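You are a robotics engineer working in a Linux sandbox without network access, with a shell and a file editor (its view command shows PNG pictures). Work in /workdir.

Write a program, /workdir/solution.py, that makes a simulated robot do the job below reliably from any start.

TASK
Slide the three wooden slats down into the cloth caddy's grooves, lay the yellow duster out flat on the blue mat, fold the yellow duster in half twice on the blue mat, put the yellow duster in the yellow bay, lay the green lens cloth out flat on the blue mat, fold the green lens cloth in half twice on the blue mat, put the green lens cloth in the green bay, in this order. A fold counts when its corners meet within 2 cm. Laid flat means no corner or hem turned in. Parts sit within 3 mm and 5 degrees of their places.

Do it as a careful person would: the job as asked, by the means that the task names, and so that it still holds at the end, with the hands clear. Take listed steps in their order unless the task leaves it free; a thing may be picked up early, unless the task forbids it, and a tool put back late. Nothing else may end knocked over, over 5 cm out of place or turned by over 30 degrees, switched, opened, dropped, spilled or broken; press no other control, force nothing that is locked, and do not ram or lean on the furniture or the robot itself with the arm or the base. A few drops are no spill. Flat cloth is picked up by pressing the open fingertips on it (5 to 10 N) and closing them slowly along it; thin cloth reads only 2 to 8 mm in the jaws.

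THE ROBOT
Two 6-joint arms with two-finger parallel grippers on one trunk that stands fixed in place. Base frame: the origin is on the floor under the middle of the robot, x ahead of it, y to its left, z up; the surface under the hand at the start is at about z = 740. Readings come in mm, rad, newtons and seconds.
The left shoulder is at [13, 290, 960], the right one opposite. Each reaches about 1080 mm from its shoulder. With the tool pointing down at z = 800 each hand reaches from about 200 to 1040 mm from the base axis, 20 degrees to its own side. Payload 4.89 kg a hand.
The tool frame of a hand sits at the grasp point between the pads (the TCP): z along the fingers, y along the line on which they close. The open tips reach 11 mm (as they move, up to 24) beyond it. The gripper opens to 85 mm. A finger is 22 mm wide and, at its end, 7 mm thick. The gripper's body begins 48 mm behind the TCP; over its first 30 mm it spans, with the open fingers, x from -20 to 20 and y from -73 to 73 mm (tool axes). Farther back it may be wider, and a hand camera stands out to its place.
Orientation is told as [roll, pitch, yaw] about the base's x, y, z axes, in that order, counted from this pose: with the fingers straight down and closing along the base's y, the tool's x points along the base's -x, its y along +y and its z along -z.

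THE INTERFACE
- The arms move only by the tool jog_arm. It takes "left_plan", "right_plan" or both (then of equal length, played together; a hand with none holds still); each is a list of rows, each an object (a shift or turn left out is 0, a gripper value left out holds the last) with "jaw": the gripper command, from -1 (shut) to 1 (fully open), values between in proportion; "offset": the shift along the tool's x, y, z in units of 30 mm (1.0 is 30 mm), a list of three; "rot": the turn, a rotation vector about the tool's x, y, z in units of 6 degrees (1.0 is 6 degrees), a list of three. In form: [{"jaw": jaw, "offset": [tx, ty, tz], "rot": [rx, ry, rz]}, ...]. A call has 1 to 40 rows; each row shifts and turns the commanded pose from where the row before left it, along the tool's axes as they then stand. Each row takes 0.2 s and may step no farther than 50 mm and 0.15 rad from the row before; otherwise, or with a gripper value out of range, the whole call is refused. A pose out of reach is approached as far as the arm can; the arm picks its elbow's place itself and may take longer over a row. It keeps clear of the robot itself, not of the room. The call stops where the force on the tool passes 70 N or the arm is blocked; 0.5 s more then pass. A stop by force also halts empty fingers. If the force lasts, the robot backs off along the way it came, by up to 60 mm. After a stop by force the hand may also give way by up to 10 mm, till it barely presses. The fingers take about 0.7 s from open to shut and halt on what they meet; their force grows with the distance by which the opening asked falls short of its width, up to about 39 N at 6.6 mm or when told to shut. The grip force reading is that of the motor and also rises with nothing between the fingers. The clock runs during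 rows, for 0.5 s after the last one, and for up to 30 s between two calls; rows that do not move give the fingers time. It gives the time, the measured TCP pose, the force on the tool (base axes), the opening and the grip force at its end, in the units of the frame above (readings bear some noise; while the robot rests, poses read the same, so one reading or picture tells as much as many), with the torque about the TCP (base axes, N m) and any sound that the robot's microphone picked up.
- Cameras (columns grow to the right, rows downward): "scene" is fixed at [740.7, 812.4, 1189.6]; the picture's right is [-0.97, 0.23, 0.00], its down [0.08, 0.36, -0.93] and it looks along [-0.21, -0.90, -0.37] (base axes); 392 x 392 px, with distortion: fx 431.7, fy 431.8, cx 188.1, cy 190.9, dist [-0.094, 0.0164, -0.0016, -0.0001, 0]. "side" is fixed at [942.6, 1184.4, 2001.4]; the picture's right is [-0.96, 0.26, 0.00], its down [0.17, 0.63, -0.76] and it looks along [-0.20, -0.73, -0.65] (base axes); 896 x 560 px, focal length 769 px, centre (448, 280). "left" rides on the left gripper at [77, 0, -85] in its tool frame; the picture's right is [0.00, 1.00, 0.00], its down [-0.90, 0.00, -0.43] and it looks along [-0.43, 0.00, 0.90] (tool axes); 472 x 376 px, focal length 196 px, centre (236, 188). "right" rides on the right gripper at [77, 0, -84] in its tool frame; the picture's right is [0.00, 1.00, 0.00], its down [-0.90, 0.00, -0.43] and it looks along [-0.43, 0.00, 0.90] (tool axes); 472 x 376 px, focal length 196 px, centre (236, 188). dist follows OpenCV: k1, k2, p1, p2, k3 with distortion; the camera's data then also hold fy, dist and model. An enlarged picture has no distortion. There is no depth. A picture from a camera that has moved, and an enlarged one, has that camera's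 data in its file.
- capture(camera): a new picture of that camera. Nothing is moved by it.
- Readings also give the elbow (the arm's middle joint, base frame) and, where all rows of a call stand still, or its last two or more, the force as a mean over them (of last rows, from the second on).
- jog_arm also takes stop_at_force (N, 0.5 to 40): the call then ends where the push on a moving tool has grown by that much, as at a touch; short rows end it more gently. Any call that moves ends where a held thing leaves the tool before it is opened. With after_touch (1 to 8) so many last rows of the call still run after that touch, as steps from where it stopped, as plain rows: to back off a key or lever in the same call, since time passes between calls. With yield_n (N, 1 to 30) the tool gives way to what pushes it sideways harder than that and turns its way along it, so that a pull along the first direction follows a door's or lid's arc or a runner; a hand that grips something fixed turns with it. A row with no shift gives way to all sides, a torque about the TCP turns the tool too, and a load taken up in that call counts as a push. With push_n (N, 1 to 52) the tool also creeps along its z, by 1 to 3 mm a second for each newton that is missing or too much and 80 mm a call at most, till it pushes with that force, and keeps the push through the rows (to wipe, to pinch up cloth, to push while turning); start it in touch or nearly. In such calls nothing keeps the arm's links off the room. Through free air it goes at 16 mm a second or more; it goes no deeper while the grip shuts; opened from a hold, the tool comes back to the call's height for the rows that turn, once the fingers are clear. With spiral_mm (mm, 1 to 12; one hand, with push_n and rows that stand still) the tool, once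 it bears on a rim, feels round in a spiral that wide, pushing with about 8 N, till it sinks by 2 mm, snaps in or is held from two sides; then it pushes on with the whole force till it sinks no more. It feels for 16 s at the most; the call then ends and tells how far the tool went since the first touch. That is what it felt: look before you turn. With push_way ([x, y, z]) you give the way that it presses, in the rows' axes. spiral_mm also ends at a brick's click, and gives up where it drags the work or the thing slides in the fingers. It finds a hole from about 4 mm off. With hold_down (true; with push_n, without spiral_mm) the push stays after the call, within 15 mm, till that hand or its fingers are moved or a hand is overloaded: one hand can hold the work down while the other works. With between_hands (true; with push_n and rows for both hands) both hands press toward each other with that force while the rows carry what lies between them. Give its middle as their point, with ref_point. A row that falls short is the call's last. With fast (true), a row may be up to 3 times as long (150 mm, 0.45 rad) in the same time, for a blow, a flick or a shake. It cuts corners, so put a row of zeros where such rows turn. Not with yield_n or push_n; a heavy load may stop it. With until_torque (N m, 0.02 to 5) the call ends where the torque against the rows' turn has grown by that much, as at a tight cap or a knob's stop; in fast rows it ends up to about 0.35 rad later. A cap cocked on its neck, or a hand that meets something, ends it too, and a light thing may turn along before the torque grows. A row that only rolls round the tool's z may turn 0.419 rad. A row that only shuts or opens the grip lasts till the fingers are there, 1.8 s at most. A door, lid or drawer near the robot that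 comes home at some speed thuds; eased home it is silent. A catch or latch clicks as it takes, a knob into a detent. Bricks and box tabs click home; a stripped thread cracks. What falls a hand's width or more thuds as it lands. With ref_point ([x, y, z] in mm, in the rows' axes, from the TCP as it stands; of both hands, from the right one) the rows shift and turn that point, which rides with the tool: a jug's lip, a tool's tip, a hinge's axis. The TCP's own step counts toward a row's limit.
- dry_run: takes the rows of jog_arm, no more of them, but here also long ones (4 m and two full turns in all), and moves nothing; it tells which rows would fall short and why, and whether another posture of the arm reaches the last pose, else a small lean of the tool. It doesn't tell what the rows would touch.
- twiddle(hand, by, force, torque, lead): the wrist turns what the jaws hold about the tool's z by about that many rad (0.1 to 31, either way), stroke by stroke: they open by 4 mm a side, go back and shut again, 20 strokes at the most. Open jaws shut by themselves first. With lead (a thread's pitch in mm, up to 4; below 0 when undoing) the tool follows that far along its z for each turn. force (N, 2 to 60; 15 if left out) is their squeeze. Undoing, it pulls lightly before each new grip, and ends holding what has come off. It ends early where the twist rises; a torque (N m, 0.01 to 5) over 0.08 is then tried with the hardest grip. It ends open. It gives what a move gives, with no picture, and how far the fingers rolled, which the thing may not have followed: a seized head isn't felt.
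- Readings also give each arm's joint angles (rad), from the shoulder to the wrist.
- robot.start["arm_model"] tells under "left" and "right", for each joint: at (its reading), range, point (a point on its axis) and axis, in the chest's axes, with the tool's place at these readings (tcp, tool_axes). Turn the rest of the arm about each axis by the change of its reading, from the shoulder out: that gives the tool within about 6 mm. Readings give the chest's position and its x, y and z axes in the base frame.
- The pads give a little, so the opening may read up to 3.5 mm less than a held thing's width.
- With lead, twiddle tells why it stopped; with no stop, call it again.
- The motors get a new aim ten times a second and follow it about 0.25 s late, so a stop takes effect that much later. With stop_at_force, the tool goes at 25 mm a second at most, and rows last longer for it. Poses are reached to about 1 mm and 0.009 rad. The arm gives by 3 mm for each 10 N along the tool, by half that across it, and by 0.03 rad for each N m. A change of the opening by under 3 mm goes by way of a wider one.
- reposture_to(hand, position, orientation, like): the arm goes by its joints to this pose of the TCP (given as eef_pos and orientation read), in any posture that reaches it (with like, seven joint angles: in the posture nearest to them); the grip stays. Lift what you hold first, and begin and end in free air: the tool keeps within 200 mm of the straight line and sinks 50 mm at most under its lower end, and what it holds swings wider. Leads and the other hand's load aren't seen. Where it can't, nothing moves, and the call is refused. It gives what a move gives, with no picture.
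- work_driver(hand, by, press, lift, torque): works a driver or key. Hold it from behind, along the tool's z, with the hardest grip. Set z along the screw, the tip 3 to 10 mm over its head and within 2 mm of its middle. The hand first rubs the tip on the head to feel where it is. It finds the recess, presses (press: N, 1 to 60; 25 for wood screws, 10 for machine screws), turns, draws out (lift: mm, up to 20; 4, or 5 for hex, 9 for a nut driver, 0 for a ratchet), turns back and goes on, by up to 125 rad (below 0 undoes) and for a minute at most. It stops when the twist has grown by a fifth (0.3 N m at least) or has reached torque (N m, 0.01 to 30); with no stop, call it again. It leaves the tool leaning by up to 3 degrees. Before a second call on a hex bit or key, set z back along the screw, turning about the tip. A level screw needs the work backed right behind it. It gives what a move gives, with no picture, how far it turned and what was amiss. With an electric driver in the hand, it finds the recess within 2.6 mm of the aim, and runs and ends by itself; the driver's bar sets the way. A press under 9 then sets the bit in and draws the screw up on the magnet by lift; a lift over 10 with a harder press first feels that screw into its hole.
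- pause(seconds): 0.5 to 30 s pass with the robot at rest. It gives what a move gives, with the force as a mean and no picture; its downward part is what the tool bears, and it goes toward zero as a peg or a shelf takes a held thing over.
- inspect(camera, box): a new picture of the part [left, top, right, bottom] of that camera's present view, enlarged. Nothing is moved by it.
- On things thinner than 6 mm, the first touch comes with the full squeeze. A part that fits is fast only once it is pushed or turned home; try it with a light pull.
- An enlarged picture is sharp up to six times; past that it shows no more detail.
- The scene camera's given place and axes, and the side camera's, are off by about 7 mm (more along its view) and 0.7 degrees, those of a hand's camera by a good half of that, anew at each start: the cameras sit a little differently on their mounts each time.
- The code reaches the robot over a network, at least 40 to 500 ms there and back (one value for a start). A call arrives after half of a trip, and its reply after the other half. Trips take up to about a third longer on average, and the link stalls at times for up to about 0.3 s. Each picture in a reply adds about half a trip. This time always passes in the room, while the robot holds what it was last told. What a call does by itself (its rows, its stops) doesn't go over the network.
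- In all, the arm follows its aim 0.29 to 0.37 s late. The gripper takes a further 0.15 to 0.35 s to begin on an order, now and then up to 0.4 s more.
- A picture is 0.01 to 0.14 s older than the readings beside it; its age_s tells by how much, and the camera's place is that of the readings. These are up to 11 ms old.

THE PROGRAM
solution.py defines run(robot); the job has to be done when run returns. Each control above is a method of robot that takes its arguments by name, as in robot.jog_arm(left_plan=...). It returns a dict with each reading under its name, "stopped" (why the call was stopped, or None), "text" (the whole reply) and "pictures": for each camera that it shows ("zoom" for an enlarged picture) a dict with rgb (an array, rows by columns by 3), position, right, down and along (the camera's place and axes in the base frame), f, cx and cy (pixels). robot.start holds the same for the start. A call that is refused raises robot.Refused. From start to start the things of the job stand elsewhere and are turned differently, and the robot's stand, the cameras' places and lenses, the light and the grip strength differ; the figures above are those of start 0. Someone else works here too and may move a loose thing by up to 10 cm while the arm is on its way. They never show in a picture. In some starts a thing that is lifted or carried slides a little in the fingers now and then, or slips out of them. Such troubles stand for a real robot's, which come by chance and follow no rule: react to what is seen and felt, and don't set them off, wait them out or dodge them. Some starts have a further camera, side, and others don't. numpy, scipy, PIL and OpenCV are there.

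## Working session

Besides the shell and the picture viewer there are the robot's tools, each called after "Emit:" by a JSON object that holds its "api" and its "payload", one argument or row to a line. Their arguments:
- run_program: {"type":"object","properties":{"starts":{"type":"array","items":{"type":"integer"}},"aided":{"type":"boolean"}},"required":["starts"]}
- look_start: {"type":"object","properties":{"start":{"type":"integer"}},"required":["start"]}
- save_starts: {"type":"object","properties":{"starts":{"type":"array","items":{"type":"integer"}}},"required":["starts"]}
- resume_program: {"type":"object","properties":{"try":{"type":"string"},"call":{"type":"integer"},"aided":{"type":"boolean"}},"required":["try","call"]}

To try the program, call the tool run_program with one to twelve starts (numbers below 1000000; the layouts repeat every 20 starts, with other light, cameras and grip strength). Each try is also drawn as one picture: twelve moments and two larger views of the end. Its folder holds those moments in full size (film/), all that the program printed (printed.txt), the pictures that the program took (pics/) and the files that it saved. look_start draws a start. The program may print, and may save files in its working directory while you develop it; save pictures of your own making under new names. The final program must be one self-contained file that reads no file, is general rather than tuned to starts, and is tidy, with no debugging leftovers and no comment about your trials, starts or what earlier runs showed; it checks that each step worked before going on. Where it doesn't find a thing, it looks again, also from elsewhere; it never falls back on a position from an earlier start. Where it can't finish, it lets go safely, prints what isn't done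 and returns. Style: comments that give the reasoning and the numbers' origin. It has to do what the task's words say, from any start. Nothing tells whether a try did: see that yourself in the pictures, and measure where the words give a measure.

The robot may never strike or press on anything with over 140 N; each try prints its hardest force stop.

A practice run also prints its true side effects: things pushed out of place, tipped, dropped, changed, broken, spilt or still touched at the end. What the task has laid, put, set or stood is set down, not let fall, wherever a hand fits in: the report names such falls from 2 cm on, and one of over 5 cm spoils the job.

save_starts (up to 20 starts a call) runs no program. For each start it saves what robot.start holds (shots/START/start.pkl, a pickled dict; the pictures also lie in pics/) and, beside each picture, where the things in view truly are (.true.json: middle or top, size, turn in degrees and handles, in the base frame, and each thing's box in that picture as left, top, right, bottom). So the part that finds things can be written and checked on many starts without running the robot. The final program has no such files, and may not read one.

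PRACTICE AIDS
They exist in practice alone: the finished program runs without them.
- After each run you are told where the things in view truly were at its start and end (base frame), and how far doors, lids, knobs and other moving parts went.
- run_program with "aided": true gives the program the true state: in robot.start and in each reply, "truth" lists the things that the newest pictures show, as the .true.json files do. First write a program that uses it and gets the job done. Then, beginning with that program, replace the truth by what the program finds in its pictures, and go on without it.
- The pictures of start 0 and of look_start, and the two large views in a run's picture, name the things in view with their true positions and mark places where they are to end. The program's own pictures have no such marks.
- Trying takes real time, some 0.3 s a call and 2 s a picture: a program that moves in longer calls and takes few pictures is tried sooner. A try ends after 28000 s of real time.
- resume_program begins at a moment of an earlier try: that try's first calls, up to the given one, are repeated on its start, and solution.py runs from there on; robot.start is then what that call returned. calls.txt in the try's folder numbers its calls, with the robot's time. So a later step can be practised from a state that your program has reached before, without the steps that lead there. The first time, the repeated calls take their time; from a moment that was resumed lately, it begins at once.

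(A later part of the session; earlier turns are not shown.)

```bash
cd /workdir; cat src/e_slats.py src/f_site.py
```

```text
# ---------------------------------------------------------------- the slats

SLAT_TOP_Z = TABLE_Z + SLAT_HIGH
SLAT_HOLD = 4.0                     # the TCP grips this far under a slat's top: 27 mm of pad on it
SLAT_JAW = 34.0                     # 11 mm to spare a side, and narrow enough between neighbours


class Slat:
    """A slat by its top face: the middle, and axes with x along it and z out of the face."""

    def __init__(self, middle, axes):
        self.middle, self.axes = np.array(middle, float), np.array(axes, float)
        self.covered = 0.0

    @classmethod
    def standing(cls, xy, angle, z=SLAT_TOP_Z):
        return cls(at(xy, z), turn([0, 0, angle]))

    @property
    def angle(self):
        return heading(self.axes[:, 0])


def find_slats(views, mat, caddy):
    """Standing slats outside the caddy. Seen from anywhere, a spot on a slat's outline is wood
    at its top and at its foot; cloth may hide a part of it, the mat's blue can't show there."""
    grid = Grid.around(mat.middle, np.abs(mat.along) * mat.long / 2 + np.abs(mat.across) * mat.wide / 2 + 20, 3.0)
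    wood = np.zeros(grid.shape, bool)
    refuted = np.zeros(grid.shape, bool)
    for view in views:
        top = view.classes_at(grid.points(SLAT_TOP_Z - 4))
        foot = view.classes_at(grid.points(TABLE_Z + 14))
        wood |= top == WOOD
        refuted |= ~grown(top != MAT, 1) | ~grown(foot != MAT, 1) | ~grown(top != WHITE, 1)
    xy = grid.points(0)
    refuted |= (mat.room(xy) < 14) | (caddy.distance(xy) < 2)
    # Anything wood-coloured that is much broader than a slat is something else.
    refuted |= grown(opened(wood & ~refuted, 13), 4)
    evidence = np.where(refuted, -2.0, wood.astype(float)).astype(np.float32)
    half = int(SLAT_LONG / 2 / grid.cell) + 2
    offsets = np.stack(np.indices((2 * half + 1,) * 2), axis=-1) * grid.cell - half * grid.cell
    angles = np.radians(np.arange(0, 180, 3))

    def stencil(angle, long, thick):
        inside = (np.clip((long / 2 - np.abs(offsets @ way(angle))) / grid.cell + 0.5, 0, 1)
                  * np.clip((thick / 2 - np.abs(offsets @ left_of(way(angle)))) / grid.cell + 0.5, 0, 1))
        return (inside / inside.sum()).astype(np.float32)

    slats = []
    for _ in range(3):
        best = (0.45, None, None)   # at least this share of it must be in sight
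        for angle in angles:
            score = cv2.filter2D(evidence, -1, stencil(angle, SLAT_LONG, SLAT_THICK), borderType=cv2.BORDER_REPLICATE)
            spot = np.unravel_index(np.argmax(score), score.shape)
            if score[spot] > best[0]:
                best = (score[spot], grid.xy(spot), angle)
        score, middle, angle = best
        if middle is None:
            break
        slat = Slat.standing(middle, angle)
        slat.covered = 1.0 - float(score)
        slats.append(slat)
        d = xy[..., :2] - middle
        evidence[(np.abs(d @ way(angle)) < SLAT_LONG / 2 + 3) & (np.abs(d @ left_of(way(angle))) < 14)] = -2.0
    return slats


def fit_slat(view, slat, reaches, in_hand=False):
    """Fits a slat's top face to its edges in a view from straight above it. On the table it can
    only shift and turn; in the hand it can also sink and tip. None if it isn't there."""
    start, values = slat, np.zeros(5)
    free = np.array([True, True, True, in_hand, in_hand])
    beyond = (MAT, WHITE, OTHER, GREEN, YELLOW)

    def placed(v):
        values[free] = v
        return Slat(start.middle + start.axes @ np.array([values[0], values[1], values[3]]),
                    start.axes @ turn([0, values[4] / 100, values[2] / 100]))

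    def misfit(v, rays, normals):
        now = placed(v)
        up = now.axes[:, 2]
        hits = view.place + rays * (((now.middle - view.place) @ up) / (rays @ up))[:, None]
        local = ((hits - now.middle) @ now.axes)[:, :2]
        off = np.sum(local * normals, axis=1) - np.abs(normals) @ np.array([SLAT_LONG, SLAT_THICK]) / 2
        return np.r_[off, 0.01 * v]

    for reach in reaches:
        slat = placed(values[free])
        along = np.linspace(-0.46, 0.46, 56) * SLAT_LONG
        local = [(x, s * SLAT_THICK / 2, 0, s) for s in (1, -1) for x in along]
        local += [(s * SLAT_LONG / 2, y, s, 0) for s in (1, -1) for y in np.linspace(-3, 3, 7)]
        local = np.array(local)
        points = slat.middle + local[:, :2] @ slat.axes[:, :2].T
        outward = local[:, 2:] @ slat.axes[:, :2].T
        rays, normals = [], []
        # Cloth over an end looks like that end, so an end counts only against the mat.
        for chosen, span, outer in ((local[:, 2] == 0, min(reach, 9.0), beyond if in_hand else (MAT, WHITE)),
                                    (local[:, 2] != 0, reach * (1 if in_hand else 2), beyond if in_hand else (MAT, WHITE, OTHER))):
            found, pixels = view.crossings(points[chosen], outward[chosen], span, WOOD, outer)
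            rays.append(view.rays(pixels))
            normals.append(local[chosen][found, 2:])
        if len(rays[0]) < 16 or len(rays[1]) < 3:
            return None
        result = optimize.least_squares(misfit, values[free], args=(np.concatenate(rays), np.concatenate(normals)),
                                        loss="cauchy", f_scale=reach / 10)
    slat = placed(result.x)
    return slat if np.median(np.abs(result.fun)) < 0.8 else None


def slat_in_groove(view, caddy, k):
    """Whether wood shows all along groove k at the height of a seated slat's top."""
    along = np.linspace(-70, 70, 15)[:, None] * caddy.across
    points = np.c_[caddy.groove(k) + along, np.full(15, FLOOR_Z + SLAT_HIGH)]
    label = view.classes_at(points[None])[0]
    return np.mean(label == WOOD) > 0.7


class SlatWork:
    """Puts the slats into the grooves with the right hand, on whose side the caddy stands."""

    def __init__(self, site):
        self.site, self.arms = site, site.arms
        self.hand = "right"
        self.bias = np.zeros(3)

    def run(self):
        slats = find_slats(self.site.views, self.site.mat, self.site.caddy)
        for k in (1, 0, -1):
            for _ in range(5):
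                if not slats:
                    slats = find_slats(self.site.survey(), self.site.mat, self.site.caddy)
                # Slats under cloth go last: lifting the cloth off one could upset its neighbour.
                slats.sort(key=lambda s: s.covered)
                held = self.pick(slats.pop(0)) if slats else None
                if held is not None and self.insert(held, k):
                    break
                slats = []
            else:
                raise Trouble("a slat couldn't be brought into its groove")

    def grip_pose(self, slat):
        """Across the slat's middle, from whichever side twists the wrist less."""
        poses = [Pose(slat.middle - UP * SLAT_HOLD, tool_axes(slat.angle + flip)) for flip in (0, math.pi)]
        poses = [p for p in poses if self.arms.can(self.hand, p, p.raised(120))]
        return min(poses, key=lambda p: abs(Posture(self.hand, p).roll + 0.6), default=None)

    def pick(self, slat):
        """Lifts the slat. Returns it in the tool's axes, or None if it wasn't got."""
        arms, hand = self.arms, self.hand
        grip = self.grip_pose(slat)
        if grip is None:
            raise Trouble("a slat stands out of reach")
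        overview = grip.moved(-45 * grip.axes[:, 0]).at_height(960)
        if not arms.can(hand, overview):
            overview = grip.at_height(900)
        arms.travel({hand: overview}, gaps={hand: SLAT_JAW}, still=1)
        slat = fit_slat(arms.look(hand, MIDDLE_BOX), slat, (12, 5, 3))
        grip = slat and self.grip_pose(slat)
        if grip is None:
            return None
        # A last look with the tips just over it, in case it was moved meanwhile.
        arms.travel({hand: grip.raised(40)}, over=850, still=1)
        view = arms.look(hand, (150, 30, 322, 200))
        if np.mean(view.classes_at((slat.middle + np.outer([25, 35, 45], grip.axes[:, 0]))[None]) != MAT) < 0.9:
            return None
        if arms.move({hand: grip}, speed=25, stop_at_force=8):
            arms.move({hand: grip.raised(60)}, speed=100)
            return None
        arms.settle({hand: grip}, within=1.5)
        arms.jaws({hand: 0.0})
        if abs(arms.opening(hand) - SLAT_THICK + 1) > 3.5:
            arms.jaws({hand: SLAT_JAW})
            arms.move({hand: grip.raised(80)}, speed=100)
            return None
        tool = arms.measured(hand)
        # The pads have squared it up; its x is counted toward the camera.
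        middle = tool.axes.T @ (slat.middle - tool.p) * np.array([1, 0, 1])
        held = Slat(middle, np.diag([1.0, -1.0, -1.0]))
        # How it looks now, while it still stands, is the yardstick for any sliding later.
        seen = self.see_in_hand(held)
        self.bias = np.zeros(3) if seen is None else np.clip(seen.middle - held.middle, -4, 4)
        note("bias", seen and self.bias)
        arms.move({hand: [grip.raised(8), grip.raised(70)]}, speed=120)
        return held

    def see_in_hand(self, held):
        tool = self.arms.measured(self.hand)
        view = self.arms.look(self.hand, (140, 0, 332, 190))
        for slid in (0, 12, -12):
            guess = Slat(tool.p + tool.axes @ (held.middle + (slid, 0, 0)), tool.axes @ held.axes)
            seen = fit_slat(view, guess, (8, 3, 2), in_hand=True)
            if seen is not None:
                return Slat(tool.axes.T @ (seen.middle - tool.p), tool.axes.T @ seen.axes)
        return None

    def corrected(self, held, seen):
        """Takes over only what stands out of the picture's noise: 1.5 mm along, 5 mm down, 2.5 degrees."""
        slid = seen.middle - self.bias - held.middle
        tipped = rotvec_between(held.axes, seen.axes)[1]
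        return Slat(held.middle + slid * (np.abs(slid) > (1.5, math.inf, 5.0)),
                    held.axes @ turn([0, tipped * (abs(tipped) > math.radians(2.5)), 0]))

    def press_home(self, k):
        """Presses on the slat with the shut fingertips and feels that its top is where it belongs."""
        arms, hand = self.arms, self.hand
        top = Pose(at(self.site.caddy.groove(k), FLOOR_Z + SLAT_HIGH + tip_length(0)), arms.aim[hand].axes)
        arms.jaws({hand: 0.0})
        arms.move({hand: top.raised(14)}, speed=80)
        arms.move({hand: top.raised(-5)}, speed=15, stop_at_force=10)
        proud = arms.measured(hand).p[2] - top.p[2]
        note("proud", proud)
        arms.move({hand: top.raised(45)}, speed=150)
        if proud > 2.5:
            raise Trouble("a slat sticks in its groove")

    def entry_pose(self, held, k, out, height, tip):
        """The tool's pose with the slat over groove k, tipped down by `tip` at the camera's end,
        that end's lower corner `out` from the wall's inner face and at `height`."""
        caddy = self.site.caddy
        toward = caddy.across * np.sign(caddy.across[1])
        axes = turn([0, 0, heading(toward)]) @ turn([0, tip, 0])
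        corner = at(caddy.groove(k) + toward * (CADDY_WIDE / 2 - CADDY_FLOOR - out), height)
        middle = corner - axes @ np.array([SLAT_LONG / 2, 0, -SLAT_HIGH])
        tool = axes @ held.axes.T
        return Pose(middle - tool @ held.middle, tool)

    def insert(self, held, k):
        """The slat is only 1 mm shorter than the caddy is wide inside, but the ribs are 6 mm deep.
        So one end goes between its ribs first, 3 mm short of the wall, slides up to the wall, and
        the other end then comes down in its place."""
        arms, hand, site = self.arms, self.hand, self.site
        rim, tip = TABLE_Z + CADDY_HIGH, math.radians(3.0)
        arms.travel({hand: self.entry_pose(held, k, 3, rim + 22, tip)}, over=855, still=1)
        for attempt in range(5):
            if arms.opening(hand) < 6:
                return False
            # The slat may have slid in the fingers and the caddy may have been pushed.
            seen = self.see_in_hand(held)
            note("held", seen and (seen.middle - self.bias - held.middle, np.degrees(rotvec_between(held.axes, seen.axes))))
            if seen is not None:
                held = self.corrected(held, seen)
            if not site.check_caddy(arms.look(hand)):
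                site.find_caddy_again(hand)
                arms.travel({hand: self.entry_pose(held, k, 3, rim + 22, tip)}, over=855, still=1)
                continue
            over = self.entry_pose(held, k, 3, rim + 3, tip)
            arms.move({hand: over}, speed=40)
            arms.settle({hand: over}, within=0.8)
            path = [self.entry_pose(held, k, *stage) for stage in
                    ((3, rim - 4, tip), (-1, rim - 4, tip), (-0.7, rim - 5, tip / 2), (-0.3, rim - 6, 0), (0.2, rim - 10, 0))]
            blocked = arms.move({hand: path}, speed=10, stop_at_force=12)
            seat = self.entry_pose(held, k, 0.5, FLOOR_Z, 0)
            if not blocked:
                arms.move({hand: seat.raised(-5)}, speed=25, stop_at_force=12)
            left = arms.measured(hand).p[2] - seat.p[2]
            note("seat", k, round(left, 1), blocked is not None)
            # Stopped by the rim it would be 36 mm short; a few mm mean that it slid in the fingers.
            if left < 12.0:
                arms.jaws({hand: SLAT_JAW})
                arms.move({hand: arms.aim[hand].raised(70)}, speed=150)
                if left > 1.5:
                    self.press_home(k)
                return True
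            arms.move({hand: [arms.aim[hand].at_height(over.p[2] + 8), self.entry_pose(held, k, 3, rim + 22, tip)]},
                      speed=40, still=1)
        raise Trouble("a slat wouldn't go into its groove")


# ---------------------------------------------------------------- the work place

class Site:
    """Finds the mat and the caddy, and trues the hand cameras up on the caddy's liners."""

    def __init__(self, arms):
        self.arms = arms
        self.mat = self.caddy = None
        self.views = []

    def survey(self, height=1120.0):
        """Both hands look down on the table from near and from far."""
        self.by_hand = {h: [] for h in HANDS}
        rows = (400.0, 690.0) if self.mat is None else (self.mat.middle[0] - 90, min(self.mat.middle[0] + 130, 740))
        for x in rows:
            self.arms.travel({h: Pose((x, 200 * SIDE[h], height), tool_axes()) for h in HANDS},
                             gaps={h: FULL_OPEN for h in HANDS}, still=1)
            for hand in HANDS:
                self.by_hand[hand].append(self.arms.look(hand))
        self.views = self.by_hand["left"] + self.by_hand["right"]
        return self.views

    def locate(self):
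        for height in (1120.0, 1200.0, 1050.0):
            self.survey(height)
            self.mat = self.arms.mat = Mat(self.views)
            self.caddy = find_caddy(self.views, self.mat)
            if self.caddy is not None and self.calibrate():
                self.mat = self.arms.mat = Mat(self.views)
                return
        raise Trouble("the caddy wasn't found")

    def caddy_view(self, hand, along, yaw, height):
        target = at(self.caddy.middle + along * self.caddy.along, FLOOR_Z)
        pose = self.arms.view_pose(hand, target, height, (yaw,))
        if pose is None:
            return []
        self.arms.travel({hand: pose}, still=2)
        return [self.arms.look(hand)]

    def calibrate(self):
        """Views from opposite sides part the camera's offset from the caddy's place; views from
        its two ends part the camera's twist from the caddy's."""
        arms, quarter = self.arms, math.pi / 2
        for hand, spots in (("left", ((0, -quarter, 290), (-60, 0, 380))),
                            ("right", ((90, quarter, 240), (-90, quarter, 240), (0, 0, 400), (-90, -quarter, 240), (90, -quarter, 240)))):
            for spot in spots:
                self.by_hand[hand] += self.caddy_view(hand, *spot)
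        for hand in ("right", "left"):
            views = self.by_hand[hand]
            caddy, mount, scatter = fit_caddy(self.caddy, views, arms.mount[hand], hand == "right", True)
            note("calibrated", hand, caddy.middle, round(math.degrees(caddy.angle), 2), mount[:3], np.degrees(mount[3:]), round(scatter, 2))
            if scatter > 0.8 or norm(mount[:3]) > 25 or norm(mount[3:]) > 0.04:
                return False
            self.caddy, arms.mount[hand] = caddy, mount
            # The floor between the liners is the white that takes out each camera's colour cast.
            strip = np.c_[caddy.middle + np.linspace(-50, 50, 21)[:, None] * caddy.across, np.full(21, FLOOR_Z)]
            whites = [rgb[inside] for rgb, inside in (v.sample(v.project(strip[None])) for v in views)]
            white = np.median(np.concatenate(whites), axis=0)
            gain = np.clip(white[1] / white * np.exp([0.03, 0.0, -0.11]), 0.8, 1.25)
            arms.balance[hand] = arms.balance[hand] * gain
            for view in views:
                view.rgb *= gain.astype(np.float32)
        return True

    def check_caddy(self, view, colours=(YELLOW, GREEN)):
        """Brings the caddy's place up to date from a view of the right hand. False if it isn't there."""
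        caddy, _, scatter = fit_caddy(self.caddy, [view], self.arms.mount["right"], colours=colours)
        note("caddy", caddy.middle, round(math.degrees(caddy.angle), 2), round(scatter, 2))
        if scatter < 0.6:
            self.caddy = caddy
        return scatter < 0.6

    def find_caddy_again(self, hand):
        for height in (420, 520):
            views = self.caddy_view(hand, 0, -math.pi / 2, height)
            caddy = find_caddy(views, self.mat)
            if caddy is not None:
                self.caddy = caddy
                if self.check_caddy(views[0]):
                    return
        raise Trouble("the caddy wasn't found again")
```

```bash
cd /workdir; cat src/g_outline.py src/g_quad.py src/h_hold.py
```

```text
# ---------------------------------------------------------------- a cloth's outline

CLOTH_Z = TABLE_Z + 1.5             # the top of one layer
STEP = 2.0                          # an outline has a point every 2 mm


class Corner:
    """A square, sharp corner of an outline: its tip, and the ways in which its two edges leave it."""

    def __init__(self, index, tip, edges, doubt):
        self.index, self.tip, self.edges, self.doubt = index, tip, edges, doubt


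class Outline:
    """A cloth as seen from above: a map of it with 1 mm cells, and its rim, anticlockwise."""

    def __init__(self, view, grid, mask, unseen):
        self.view, self.grid, self.mask = view, grid, mask
        self.area = float(mask.sum()) * grid.cell ** 2
        self.middle = grid.xy(np.argwhere(mask).mean(axis=0))
        self.whole = not (grown(mask, 3) & unseen).any()
        self.depth = ndimage.distance_transform_edt(mask) * grid.cell
        contour = max(cv2.findContours(mask.astype(np.uint8), cv2.RETR_EXTERNAL, cv2.CHAIN_APPROX_NONE)[0], key=len)
        rim = ndimage.gaussian_filter1d(grid.xy(contour[:, 0, ::-1]), 1.5, axis=0, mode="wrap")
        if np.sum(rim[:, 0] * np.roll(rim[:, 1], -1) - rim[:, 1] * np.roll(rim[:, 0], -1)) < 0:
            rim = rim[::-1]
        rim = np.r_[rim, rim[:1]]
        length = np.r_[0, np.cumsum(np.linalg.norm(np.diff(rim, axis=0), axis=1))]
        marks = np.arange(0, length[-1], STEP)
        self.rim = np.stack([np.interp(marks, length, rim[:, k]) for k in (0, 1)], axis=1)
        # Folds show as shading: the slope of log brightness, in % per mm, away from the rim.
        rgb, _ = view.sample(view.project(grid.points(CLOTH_Z)))
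        inner = (self.depth > 3.5).astype(np.float32)
        light = np.log(rgb[..., :2].sum(axis=-1) + 5) * inner
        light = cv2.GaussianBlur(light, (0, 0), 1.6) / (cv2.GaussianBlur(inner, (0, 0), 1.6) + 1e-4)
        self.shading = 100 * np.hypot(*np.gradient(light, grid.cell)) * (self.depth > 5)
        self.corners = self.find_corners()

    def point(self, index):
        return self.rim[np.asarray(index) % len(self.rim)]

    def line(self, index, sense, first, last):
        """The straight line through the rim from `first` to `last` mm on: point, way, worst misfit."""
        points = self.point(index + sense * np.arange(int(first / STEP), int(last / STEP) + 1))
        middle = points.mean(axis=0)
        along = np.linalg.svd(points - middle, full_matrices=False)[2][0]
        along = along * np.sign(along @ (points[-1] - points[0]))
        return middle, along, float(np.abs((points - middle) @ left_of(along)).max())

    def bend(self, reach):
        """How far the rim turns to the left at each point, between the chords `reach` mm to either side."""
        n = int(reach / STEP)
        ahead, behind = np.roll(self.rim, -n, axis=0) - self.rim, self.rim - np.roll(self.rim, n, axis=0)
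        return wrap(np.arctan2(ahead[:, 1], ahead[:, 0]) - np.arctan2(behind[:, 1], behind[:, 0]))

    def unevenness(self, xy, radius):
        i, j = np.rint(self.grid.index(xy)).astype(int)
        n = int(radius / self.grid.cell)
        patch = np.s_[max(i - n, 0):i + n + 1, max(j - n, 0):j + n + 1]
        values = self.shading[patch][self.depth[patch] > 5]
        return float(np.percentile(values, 92)) if values.size > 30 else 9.0

    def find_corners(self):
        """A fold that runs out at the hem makes a corner too, but that is blunt, shaded and
        seldom square: each of these adds to the doubt."""
        bend = self.bend(12)
        peaks = (bend > 0.8) & (bend == ndimage.maximum_filter1d(bend, 11, mode="wrap"))
        corners = []
        for i in np.flatnonzero(peaks):
            (p, a, off_a), (q, b, off_b) = (self.line(i, sense, 6, 28) for sense in (1, -1))
            angle = math.degrees(math.acos(np.clip(a @ b, -1, 1)))
            if abs(angle - 90) > 25:
                continue
            tip = p + a * np.linalg.solve(np.c_[a, -b], q - p)[0]
            parts = ((angle - 90) / 12, max(norm(tip - self.rim[i]) - 1.5, 0) / 2.5, max(off_a, off_b) / 2.0,
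                     self.unevenness(tip + 16 * (a + b), 14) / 2.5)
            corners.append(Corner(int(i), tip, {1: a, -1: b}, norm(parts)))
            corners[-1].parts = parts
        return corners

    def smooth_run(self, corner, sense, most):
        """How far the rim goes on from a corner without a kink."""
        bend = np.abs(self.bend(10))
        steps = np.arange(int(14 / STEP), int(most / STEP))
        kinks = np.flatnonzero(bend[(corner.index + sense * steps) % len(bend)] > 0.4)
        return STEP * steps[kinks[0]] + 6 if len(kinks) else most


def find_outline(view, colour, near, mat, caddy):
    """The largest patch of that colour round `near` that lies on the mat and outside the caddy."""
    grid = Grid.around(near, 290, 1.0)
    points = grid.points(CLOTH_Z)
    label = view.classes_at(points)
    allowed = (mat.room(points) > -60) & (caddy.distance(points) > 0)
    # Seen aslant, the liners show beyond the caddy's walls.
    allowed &= caddy.distance(view.on_level(view.project(points), FLOOR_Z)) > 0
    parts = grid.blobs(opened(closed((label == colour) & allowed, 3), 3), 3000)
    if not parts:
        return None
    border = np.ones(grid.shape, bool)
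    border[1:-1, 1:-1] = False
    return Outline(view, grid, ndimage.binary_fill_holes(parts[0]), (label == UNSEEN) | border)


class Quad:
    """The four straight hems that best fit an outline, anticlockwise; hem k runs from corner k to k + 1."""

    def __init__(self, outline):
        rim = outline.rim
        corners = cv2.boxPoints(cv2.minAreaRect(rim.astype(np.float32))).astype(float)
        if left_of(corners[1] - corners[0]) @ (corners[2] - corners[1]) < 0:
            corners = corners[::-1]
        slopes, shifts = (m.reshape(-1, 1) for m in np.meshgrid(np.linspace(-0.2, 0.2, 41), np.arange(-8.0, 36.0)))
        for _ in range(2):
            lines = []
            for a, b in zip(corners, np.roll(corners, -1, axis=0)):
                along, length = unit(b - a), norm(b - a)
                s, d = (rim - a) @ along, (rim - a) @ left_of(along)
                near = (s > 0) & (s < length) & (d < 0.3 * length)
                off = d[near] - shifts - slopes * (s[near] - length / 2)
                # Cloth can be missing inside a hem's line but can't lie outside it.
                best = np.argmax(np.sum(np.exp(-(off / 2.5) ** 2) - 0.5 * (off < -5), axis=1))
                lines.append(((a + b) / 2 + shifts[best] * left_of(along), unit(along + slopes[best] * left_of(along))))
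            corners = np.array([p + a * np.linalg.lstsq(np.c_[a, -b], q - p, rcond=None)[0][0]
                                for (p, a), (q, b) in zip(lines[-1:] + lines[:-1], lines)])
        self.corners, self.middle = corners, corners.mean(axis=0)
        steps = np.roll(corners, -1, axis=0) - corners
        self.sides = np.linalg.norm(steps, axis=1)
        self.along = steps / self.sides[:, None]
        self.inward = np.array([left_of(along) for along in self.along])
        self.skew = float(np.degrees(np.arcsin(np.abs(np.sum(self.along * np.roll(self.along, 1, axis=0), axis=1)).max())))
        # How far the rim stays away from each corner and from each hem, and how far it sticks out.
        self.corner_gaps = np.array([np.linalg.norm(rim - c, axis=1).min() for c in corners])
        self.hem_gaps = np.array([max(np.linalg.norm(rim - (c + s * step), axis=1).min() for s in np.linspace(0.06, 0.94, 30))
                                  for c, step in zip(corners, steps)])
        self.excess = float(np.max([(c - rim) @ inward for c, inward in zip(corners, self.inward)]))

    def ends(self, k):
        """Hem k's two corners, each with the way along the hem from it."""
        return (self.corners[k], self.along[k]), (self.corners[(k + 1) % 4], -self.along[k])

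    def hem_middle(self, k):
        return (self.corners[k % 4] + self.corners[(k + 1) % 4]) / 2

    def hem_toward(self, direction):
        return int(np.argmin(self.inward @ direction))


# ---------------------------------------------------------------- holding cloth

PINCH_GAP = 32.0                    # gathers a ridge 16 mm high
HEM_STRIP = 6.0                     # the cloth under the outer fingertip, which is 7 mm thick
HALF_FINGER = 11.0
PINCH_N = 7.0                       # the middle of the 5 to 10 N that the task names
SMOOTH_N = 4.0                      # enough for a fingertip to take the cloth along
HOVER = 35.0
# A finger's shape, read off the hand's picture: height over the tip, half width, thickness.
FINGER_SHAPE = ((0, 11, 8), (15, 11, 8), (30, 11, 8), (38, 12, 13), (45, 20, 27), (52, 20, 32), (70, 20, 45))
HELD = 0.9                          # one pinched layer reads 1.5 to 2.5 mm, empty jaws 0.3 at most
SHUT_TIP = tip_length(0.0)
LEANS = (0.0, 0.17, -0.17, 0.3, -0.3, 0.42, -0.42)


class Nip:
    """A place to pinch. The inner finger stays at `xy` and the outer one comes toward it along
    `closing`, so that the rest of the cloth isn't pulled. `inward` is square to the edge being held.
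    The hand comes down from `swoop` aside."""

    def __init__(self, xy, closing, inward=None, gap=PINCH_GAP, swoop=(0.0, 0.0)):
        self.xy, self.closing, self.gap, self.swoop = np.array(xy, float), unit(closing), gap, swoop
        self.inward = self.closing if inward is None else unit(inward)

    def fingertips(self):
        return self.xy + 3.5 * self.closing, self.xy - (self.gap + 3.5) * self.closing


class Hold:
    """One hand or two on an edge of cloth. The edge is square to `angle`, with the left hand at its
    left end and `middle` between the fingertips. Each hand has a twist from closing along `angle`
    and a lean that keeps both fingertips level; `pitch` leans both wrists along `angle`."""

    def __init__(self, middle, angle, span, twist, lean, pitch=0.0):
        self.middle, self.angle, self.span = np.array(middle, float), angle, span
        self.twist, self.lean, self.pitch = twist, lean, pitch

    def but(self, **changes):
        return Hold(**{**vars(self), **changes})

    def at_height(self, height):
        return self.but(middle=at(self.middle, TABLE_Z + height))

    def toward(self, goal, s):
        def mix(a, b):
            return {h: mix(a[h], b[h]) for h in a} if isinstance(a, dict) else a + s * (b - a)
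        return Hold(**{name: mix(value, vars(goal)[name]) for name, value in vars(self).items()})

    def pose(self, hand):
        """With no twist the camera is on the outside; a lean is toward the camera."""
        outward = self.angle + SIDE[hand] * math.pi / 2
        camera = outward + self.twist[hand]
        axes = turn(at(left_of(way(self.angle)), 0) * self.pitch) @ tool_axes(camera + math.pi, self.lean[hand] * way(camera))
        # A leaning fingertip stands on its corner.
        tip = self.middle + at(way(outward) * self.span / 2, HALF_FINGER * abs(axes[2, 0]) + 7 * abs(axes[2, 1]))
        return Pose(tip - SHUT_TIP * axes[:, 2], axes)

    def poses(self):
        return {hand: self.pose(hand) for hand in self.twist}


def between(holds, parts):
    return [a.toward(b, (k + 1) / parts) for a, b in zip(holds, holds[1:]) for k in range(parts)]


class ClothHands:
    """Pinches, carries and lets go of cloth."""

    def __init__(self, site):
        self.site, self.arms = site, site.arms
        self.hold = self.nips = self.outer = self.open_poses = None

    def clear_of_caddy(self, pose, gap, bay=None):
        """What of the fingers is lower than the caddy's top has to be outside it, or inside that bay."""
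        caddy = self.site.caddy
        local = np.array([(i * wide, j * (gap / 2 + thick), SHUT_TIP - height)
                          for i in (1, -1) for j in (1, -1) for height, wide, thick in FINGER_SHAPE])
        points = pose.p + local @ pose.axes.T
        outside = (caddy.distance(points) > 6) | (points[:, 2] > FLOOR_Z + SLAT_HIGH + 4)
        if bay is None:
            return bool(outside.all())
        along, across = np.abs((points[:, :2] - bay) @ np.array([caddy.along, caddy.across]).T).T
        return bool(np.all(outside | (along < BAY / 2 - 3) & ((across < BAY / 2 - 2) | (points[:, 2] > TABLE_Z + CADDY_HIGH + 3))))

    def possible(self, holds, gap=PINCH_GAP, bay=None):
        rolls = {}
        for hold in holds:
            poses = hold.poses()
            for hand, pose in poses.items():
                roll = Posture(hand, pose).roll
                if (not self.arms.can(hand, pose) or abs(roll - rolls.get(hand, roll)) > math.pi
                        or not self.clear_of_caddy(pose, gap, bay)):
                    return False
                rolls[hand] = roll
            if len(poses) == 2 and Posture("left", poses["left"]).gap_to(Posture("right", poses["right"])) < 12:
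                return False
        return True

    def holds_for(self, nips):
        """The ways to take these nips that the arms allow, the plainest first: each hand's nip, and the hold."""
        options = []
        for hands in ([("left",), ("right",)] if len(nips) == 1 else [HANDS, HANDS[::-1]]):
            by_hand = dict(zip(hands, nips))
            line = by_hand["left"].xy - by_hand["right"].xy if len(nips) == 2 else left_of(nips[0].inward)
            angle = wrap(heading(line) - math.pi / 2)
            if len(nips) == 2 and abs(angle) > 2.2:
                continue
            middle = at(np.mean([nip.xy for nip in nips], axis=0), TABLE_Z)
            for flips in itertools.product((0.0, math.pi), repeat=len(nips)):
                twist = {h: wrap(heading(by_hand[h].closing) - angle, math.pi) + flip for h, flip in zip(hands, flips)}
                for leans in itertools.product(LEANS[:5 if len(nips) == 2 else 7], repeat=len(nips)):
                    hold = Hold(middle, angle, norm(line) * (len(nips) - 1), twist, dict(zip(hands, leans)))
                    cost = 3 * np.square(leans).sum() + 0.05 * sum(flips)
                    cost += 0.2 * abs(angle) if len(nips) == 2 else norm(middle - ARM_FOOT[hands[0]]) / 1500
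                    options.append((cost, by_hand, hold))
        options.sort(key=lambda option: option[0])
        return ((by_hand, hold) for _, by_hand, hold in options
                if self.possible([hold, hold.at_height(80)], 2 * nips[0].gap))

    def squared(self, hold, nips):
        """The hold with each hand turned so that its bit of edge runs toward the other hand."""
        return hold.but(twist={h: t - wrap(heading(nips[h].inward) - hold.angle, math.pi) for h, t in hold.twist.items()})

    def go(self, holds, speed, **options):
        """Carries the hold through these. A cloth that slips ends the call, but the move goes on."""
        path = between([self.hold] + list(holds), 3)
        self.hold = path[-1]
        while True:
            stopped = self.arms.move({h: [step.pose(h) for step in path] for h in self.hold.twist}, speed=speed, **options)
            if not stopped or "left the tool" not in stopped or options:
                return stopped
            note("SLIP", [self.arms.opening(h) for h in self.hold.twist])
            passed = np.argmin([sum(norm(step.pose(h).p - self.arms.aim[h].p) for h in step.twist) for step in path])
            path = path[min(passed + 1, len(path) - 1):]

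    def holding(self):
        return all(self.arms.opening(hand) > HELD for hand in self.hold.twist)

    def jaw_rows(self, gaps):
        """Poses that keep the inner fingers where they are while the jaws go through these gaps."""
        arms = self.arms
        return {h: [arms.aim[h].moved(self.outer[h] * (gap - arms.gap[h]) / 2 * unit(at(arms.aim[h].axes[:, 1], 0)))
                    for gap in gaps[h]] for h in gaps}

    def hover(self, nips, hold):
        self.nips, self.hold = nips, hold
        poses = hold.poses()
        self.outer = {h: -np.sign(poses[h].axes[:2, 1] @ nips[h].closing) for h in nips}
        self.open_poses = {h: poses[h].moved(at(-nips[h].closing * nips[h].gap / 2, 0)) for h in nips}
        self.arms.travel({h: p.moved(at(nips[h].swoop, HOVER)) for h, p in self.open_poses.items()}, over=880,
                         gaps={h: nips[h].gap for h in nips})

    def press(self, force):
        arms = self.arms
        arms.move({h: p.raised(4) for h, p in self.open_poses.items()}, speed=60)
        arms.play({h: [arms.aim[h]] * 3 for h in self.nips}, push_n=force)

    def pinch(self):
        """Presses the open fingertips on the cloth, shuts them slowly and lifts a little. Tells whether all hold."""
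        arms = self.arms
        self.press(PINCH_N)
        gaps = {h: list(np.linspace(nip.gap, 0, int(min(n.gap for n in self.nips.values()) / 3.2) + 1)[1:]) + [0.0] * 3
                for h, nip in self.nips.items()}
        arms.play(self.jaw_rows(gaps), gaps, push_n=PINCH_N)
        before = [arms.opening(h) for h in self.nips]
        if self.holding():
            self.go([self.hold.at_height(25)], speed=80)
        note("pinched", before, [arms.opening(h) for h in self.nips])
        return self.holding()

    def smooth_out(self, spread=0.0, floor=0.0):
        """The pinch backward: the outer fingers draw the ridges flat. With `spread` the hands then
        move apart by so much, since a taut hem can't stay turned in."""
        arms = self.arms
        if self.hold.middle[2] > TABLE_Z + floor + 10:
            self.go([self.hold.at_height(floor + 6)], speed=80)
        arms.play({h: [arms.aim[h]] * 3 for h in self.nips}, push_n=SMOOTH_N)
        gaps = {h: list(np.linspace(0, nip.gap + 2, 9)[1:]) + [nip.gap + 2] * 2 for h, nip in self.nips.items()}
        arms.play(self.jaw_rows(gaps), gaps, push_n=SMOOTH_N)
        if spread:
            self.draw_apart(spread)
        self.withdraw()

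    def draw_apart(self, distance):
        shift = at(left_of(way(self.hold.angle)) * distance / 2, 0)
        self.arms.move({h: self.arms.aim[h].moved(SIDE[h] * shift) for h in HANDS}, speed=20, still=1, push_n=SMOOTH_N)

    def let_go(self, gap=PINCH_GAP):
        self.arms.jaws({h: gap for h in self.nips})
        self.withdraw()

    def withdraw(self):
        arms = self.arms
        arms.move({h: [arms.aim[h].raised(15), arms.aim[h].raised(70)] for h in self.nips}, speed=100)

    def pull(self):
        """The tension between the two hands."""
        return float((self.arms.force("right") - self.arms.force("left"))[:2] @ left_of(way(self.hold.angle))) / 2

    def stretch(self, most):
        """Draws the hands apart till the cloth is taut, and eases it by its stretch (about 1 N a mm)."""
        stopped = self.go([self.hold.but(span=most)], speed=9, stop_at_force=3)
        tips = [self.arms.aim[h].p + SHUT_TIP * self.arms.aim[h].axes[:, 2] for h in HANDS]
        span = norm(tips[0] - tips[1])
        note("stretched", round(span), round(self.pull(), 1), bool(stopped))
        self.hold = self.hold.but(span=span)
        self.go([self.hold.but(span=span - max(self.pull(), 0.0) - 4)], speed=60)
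```

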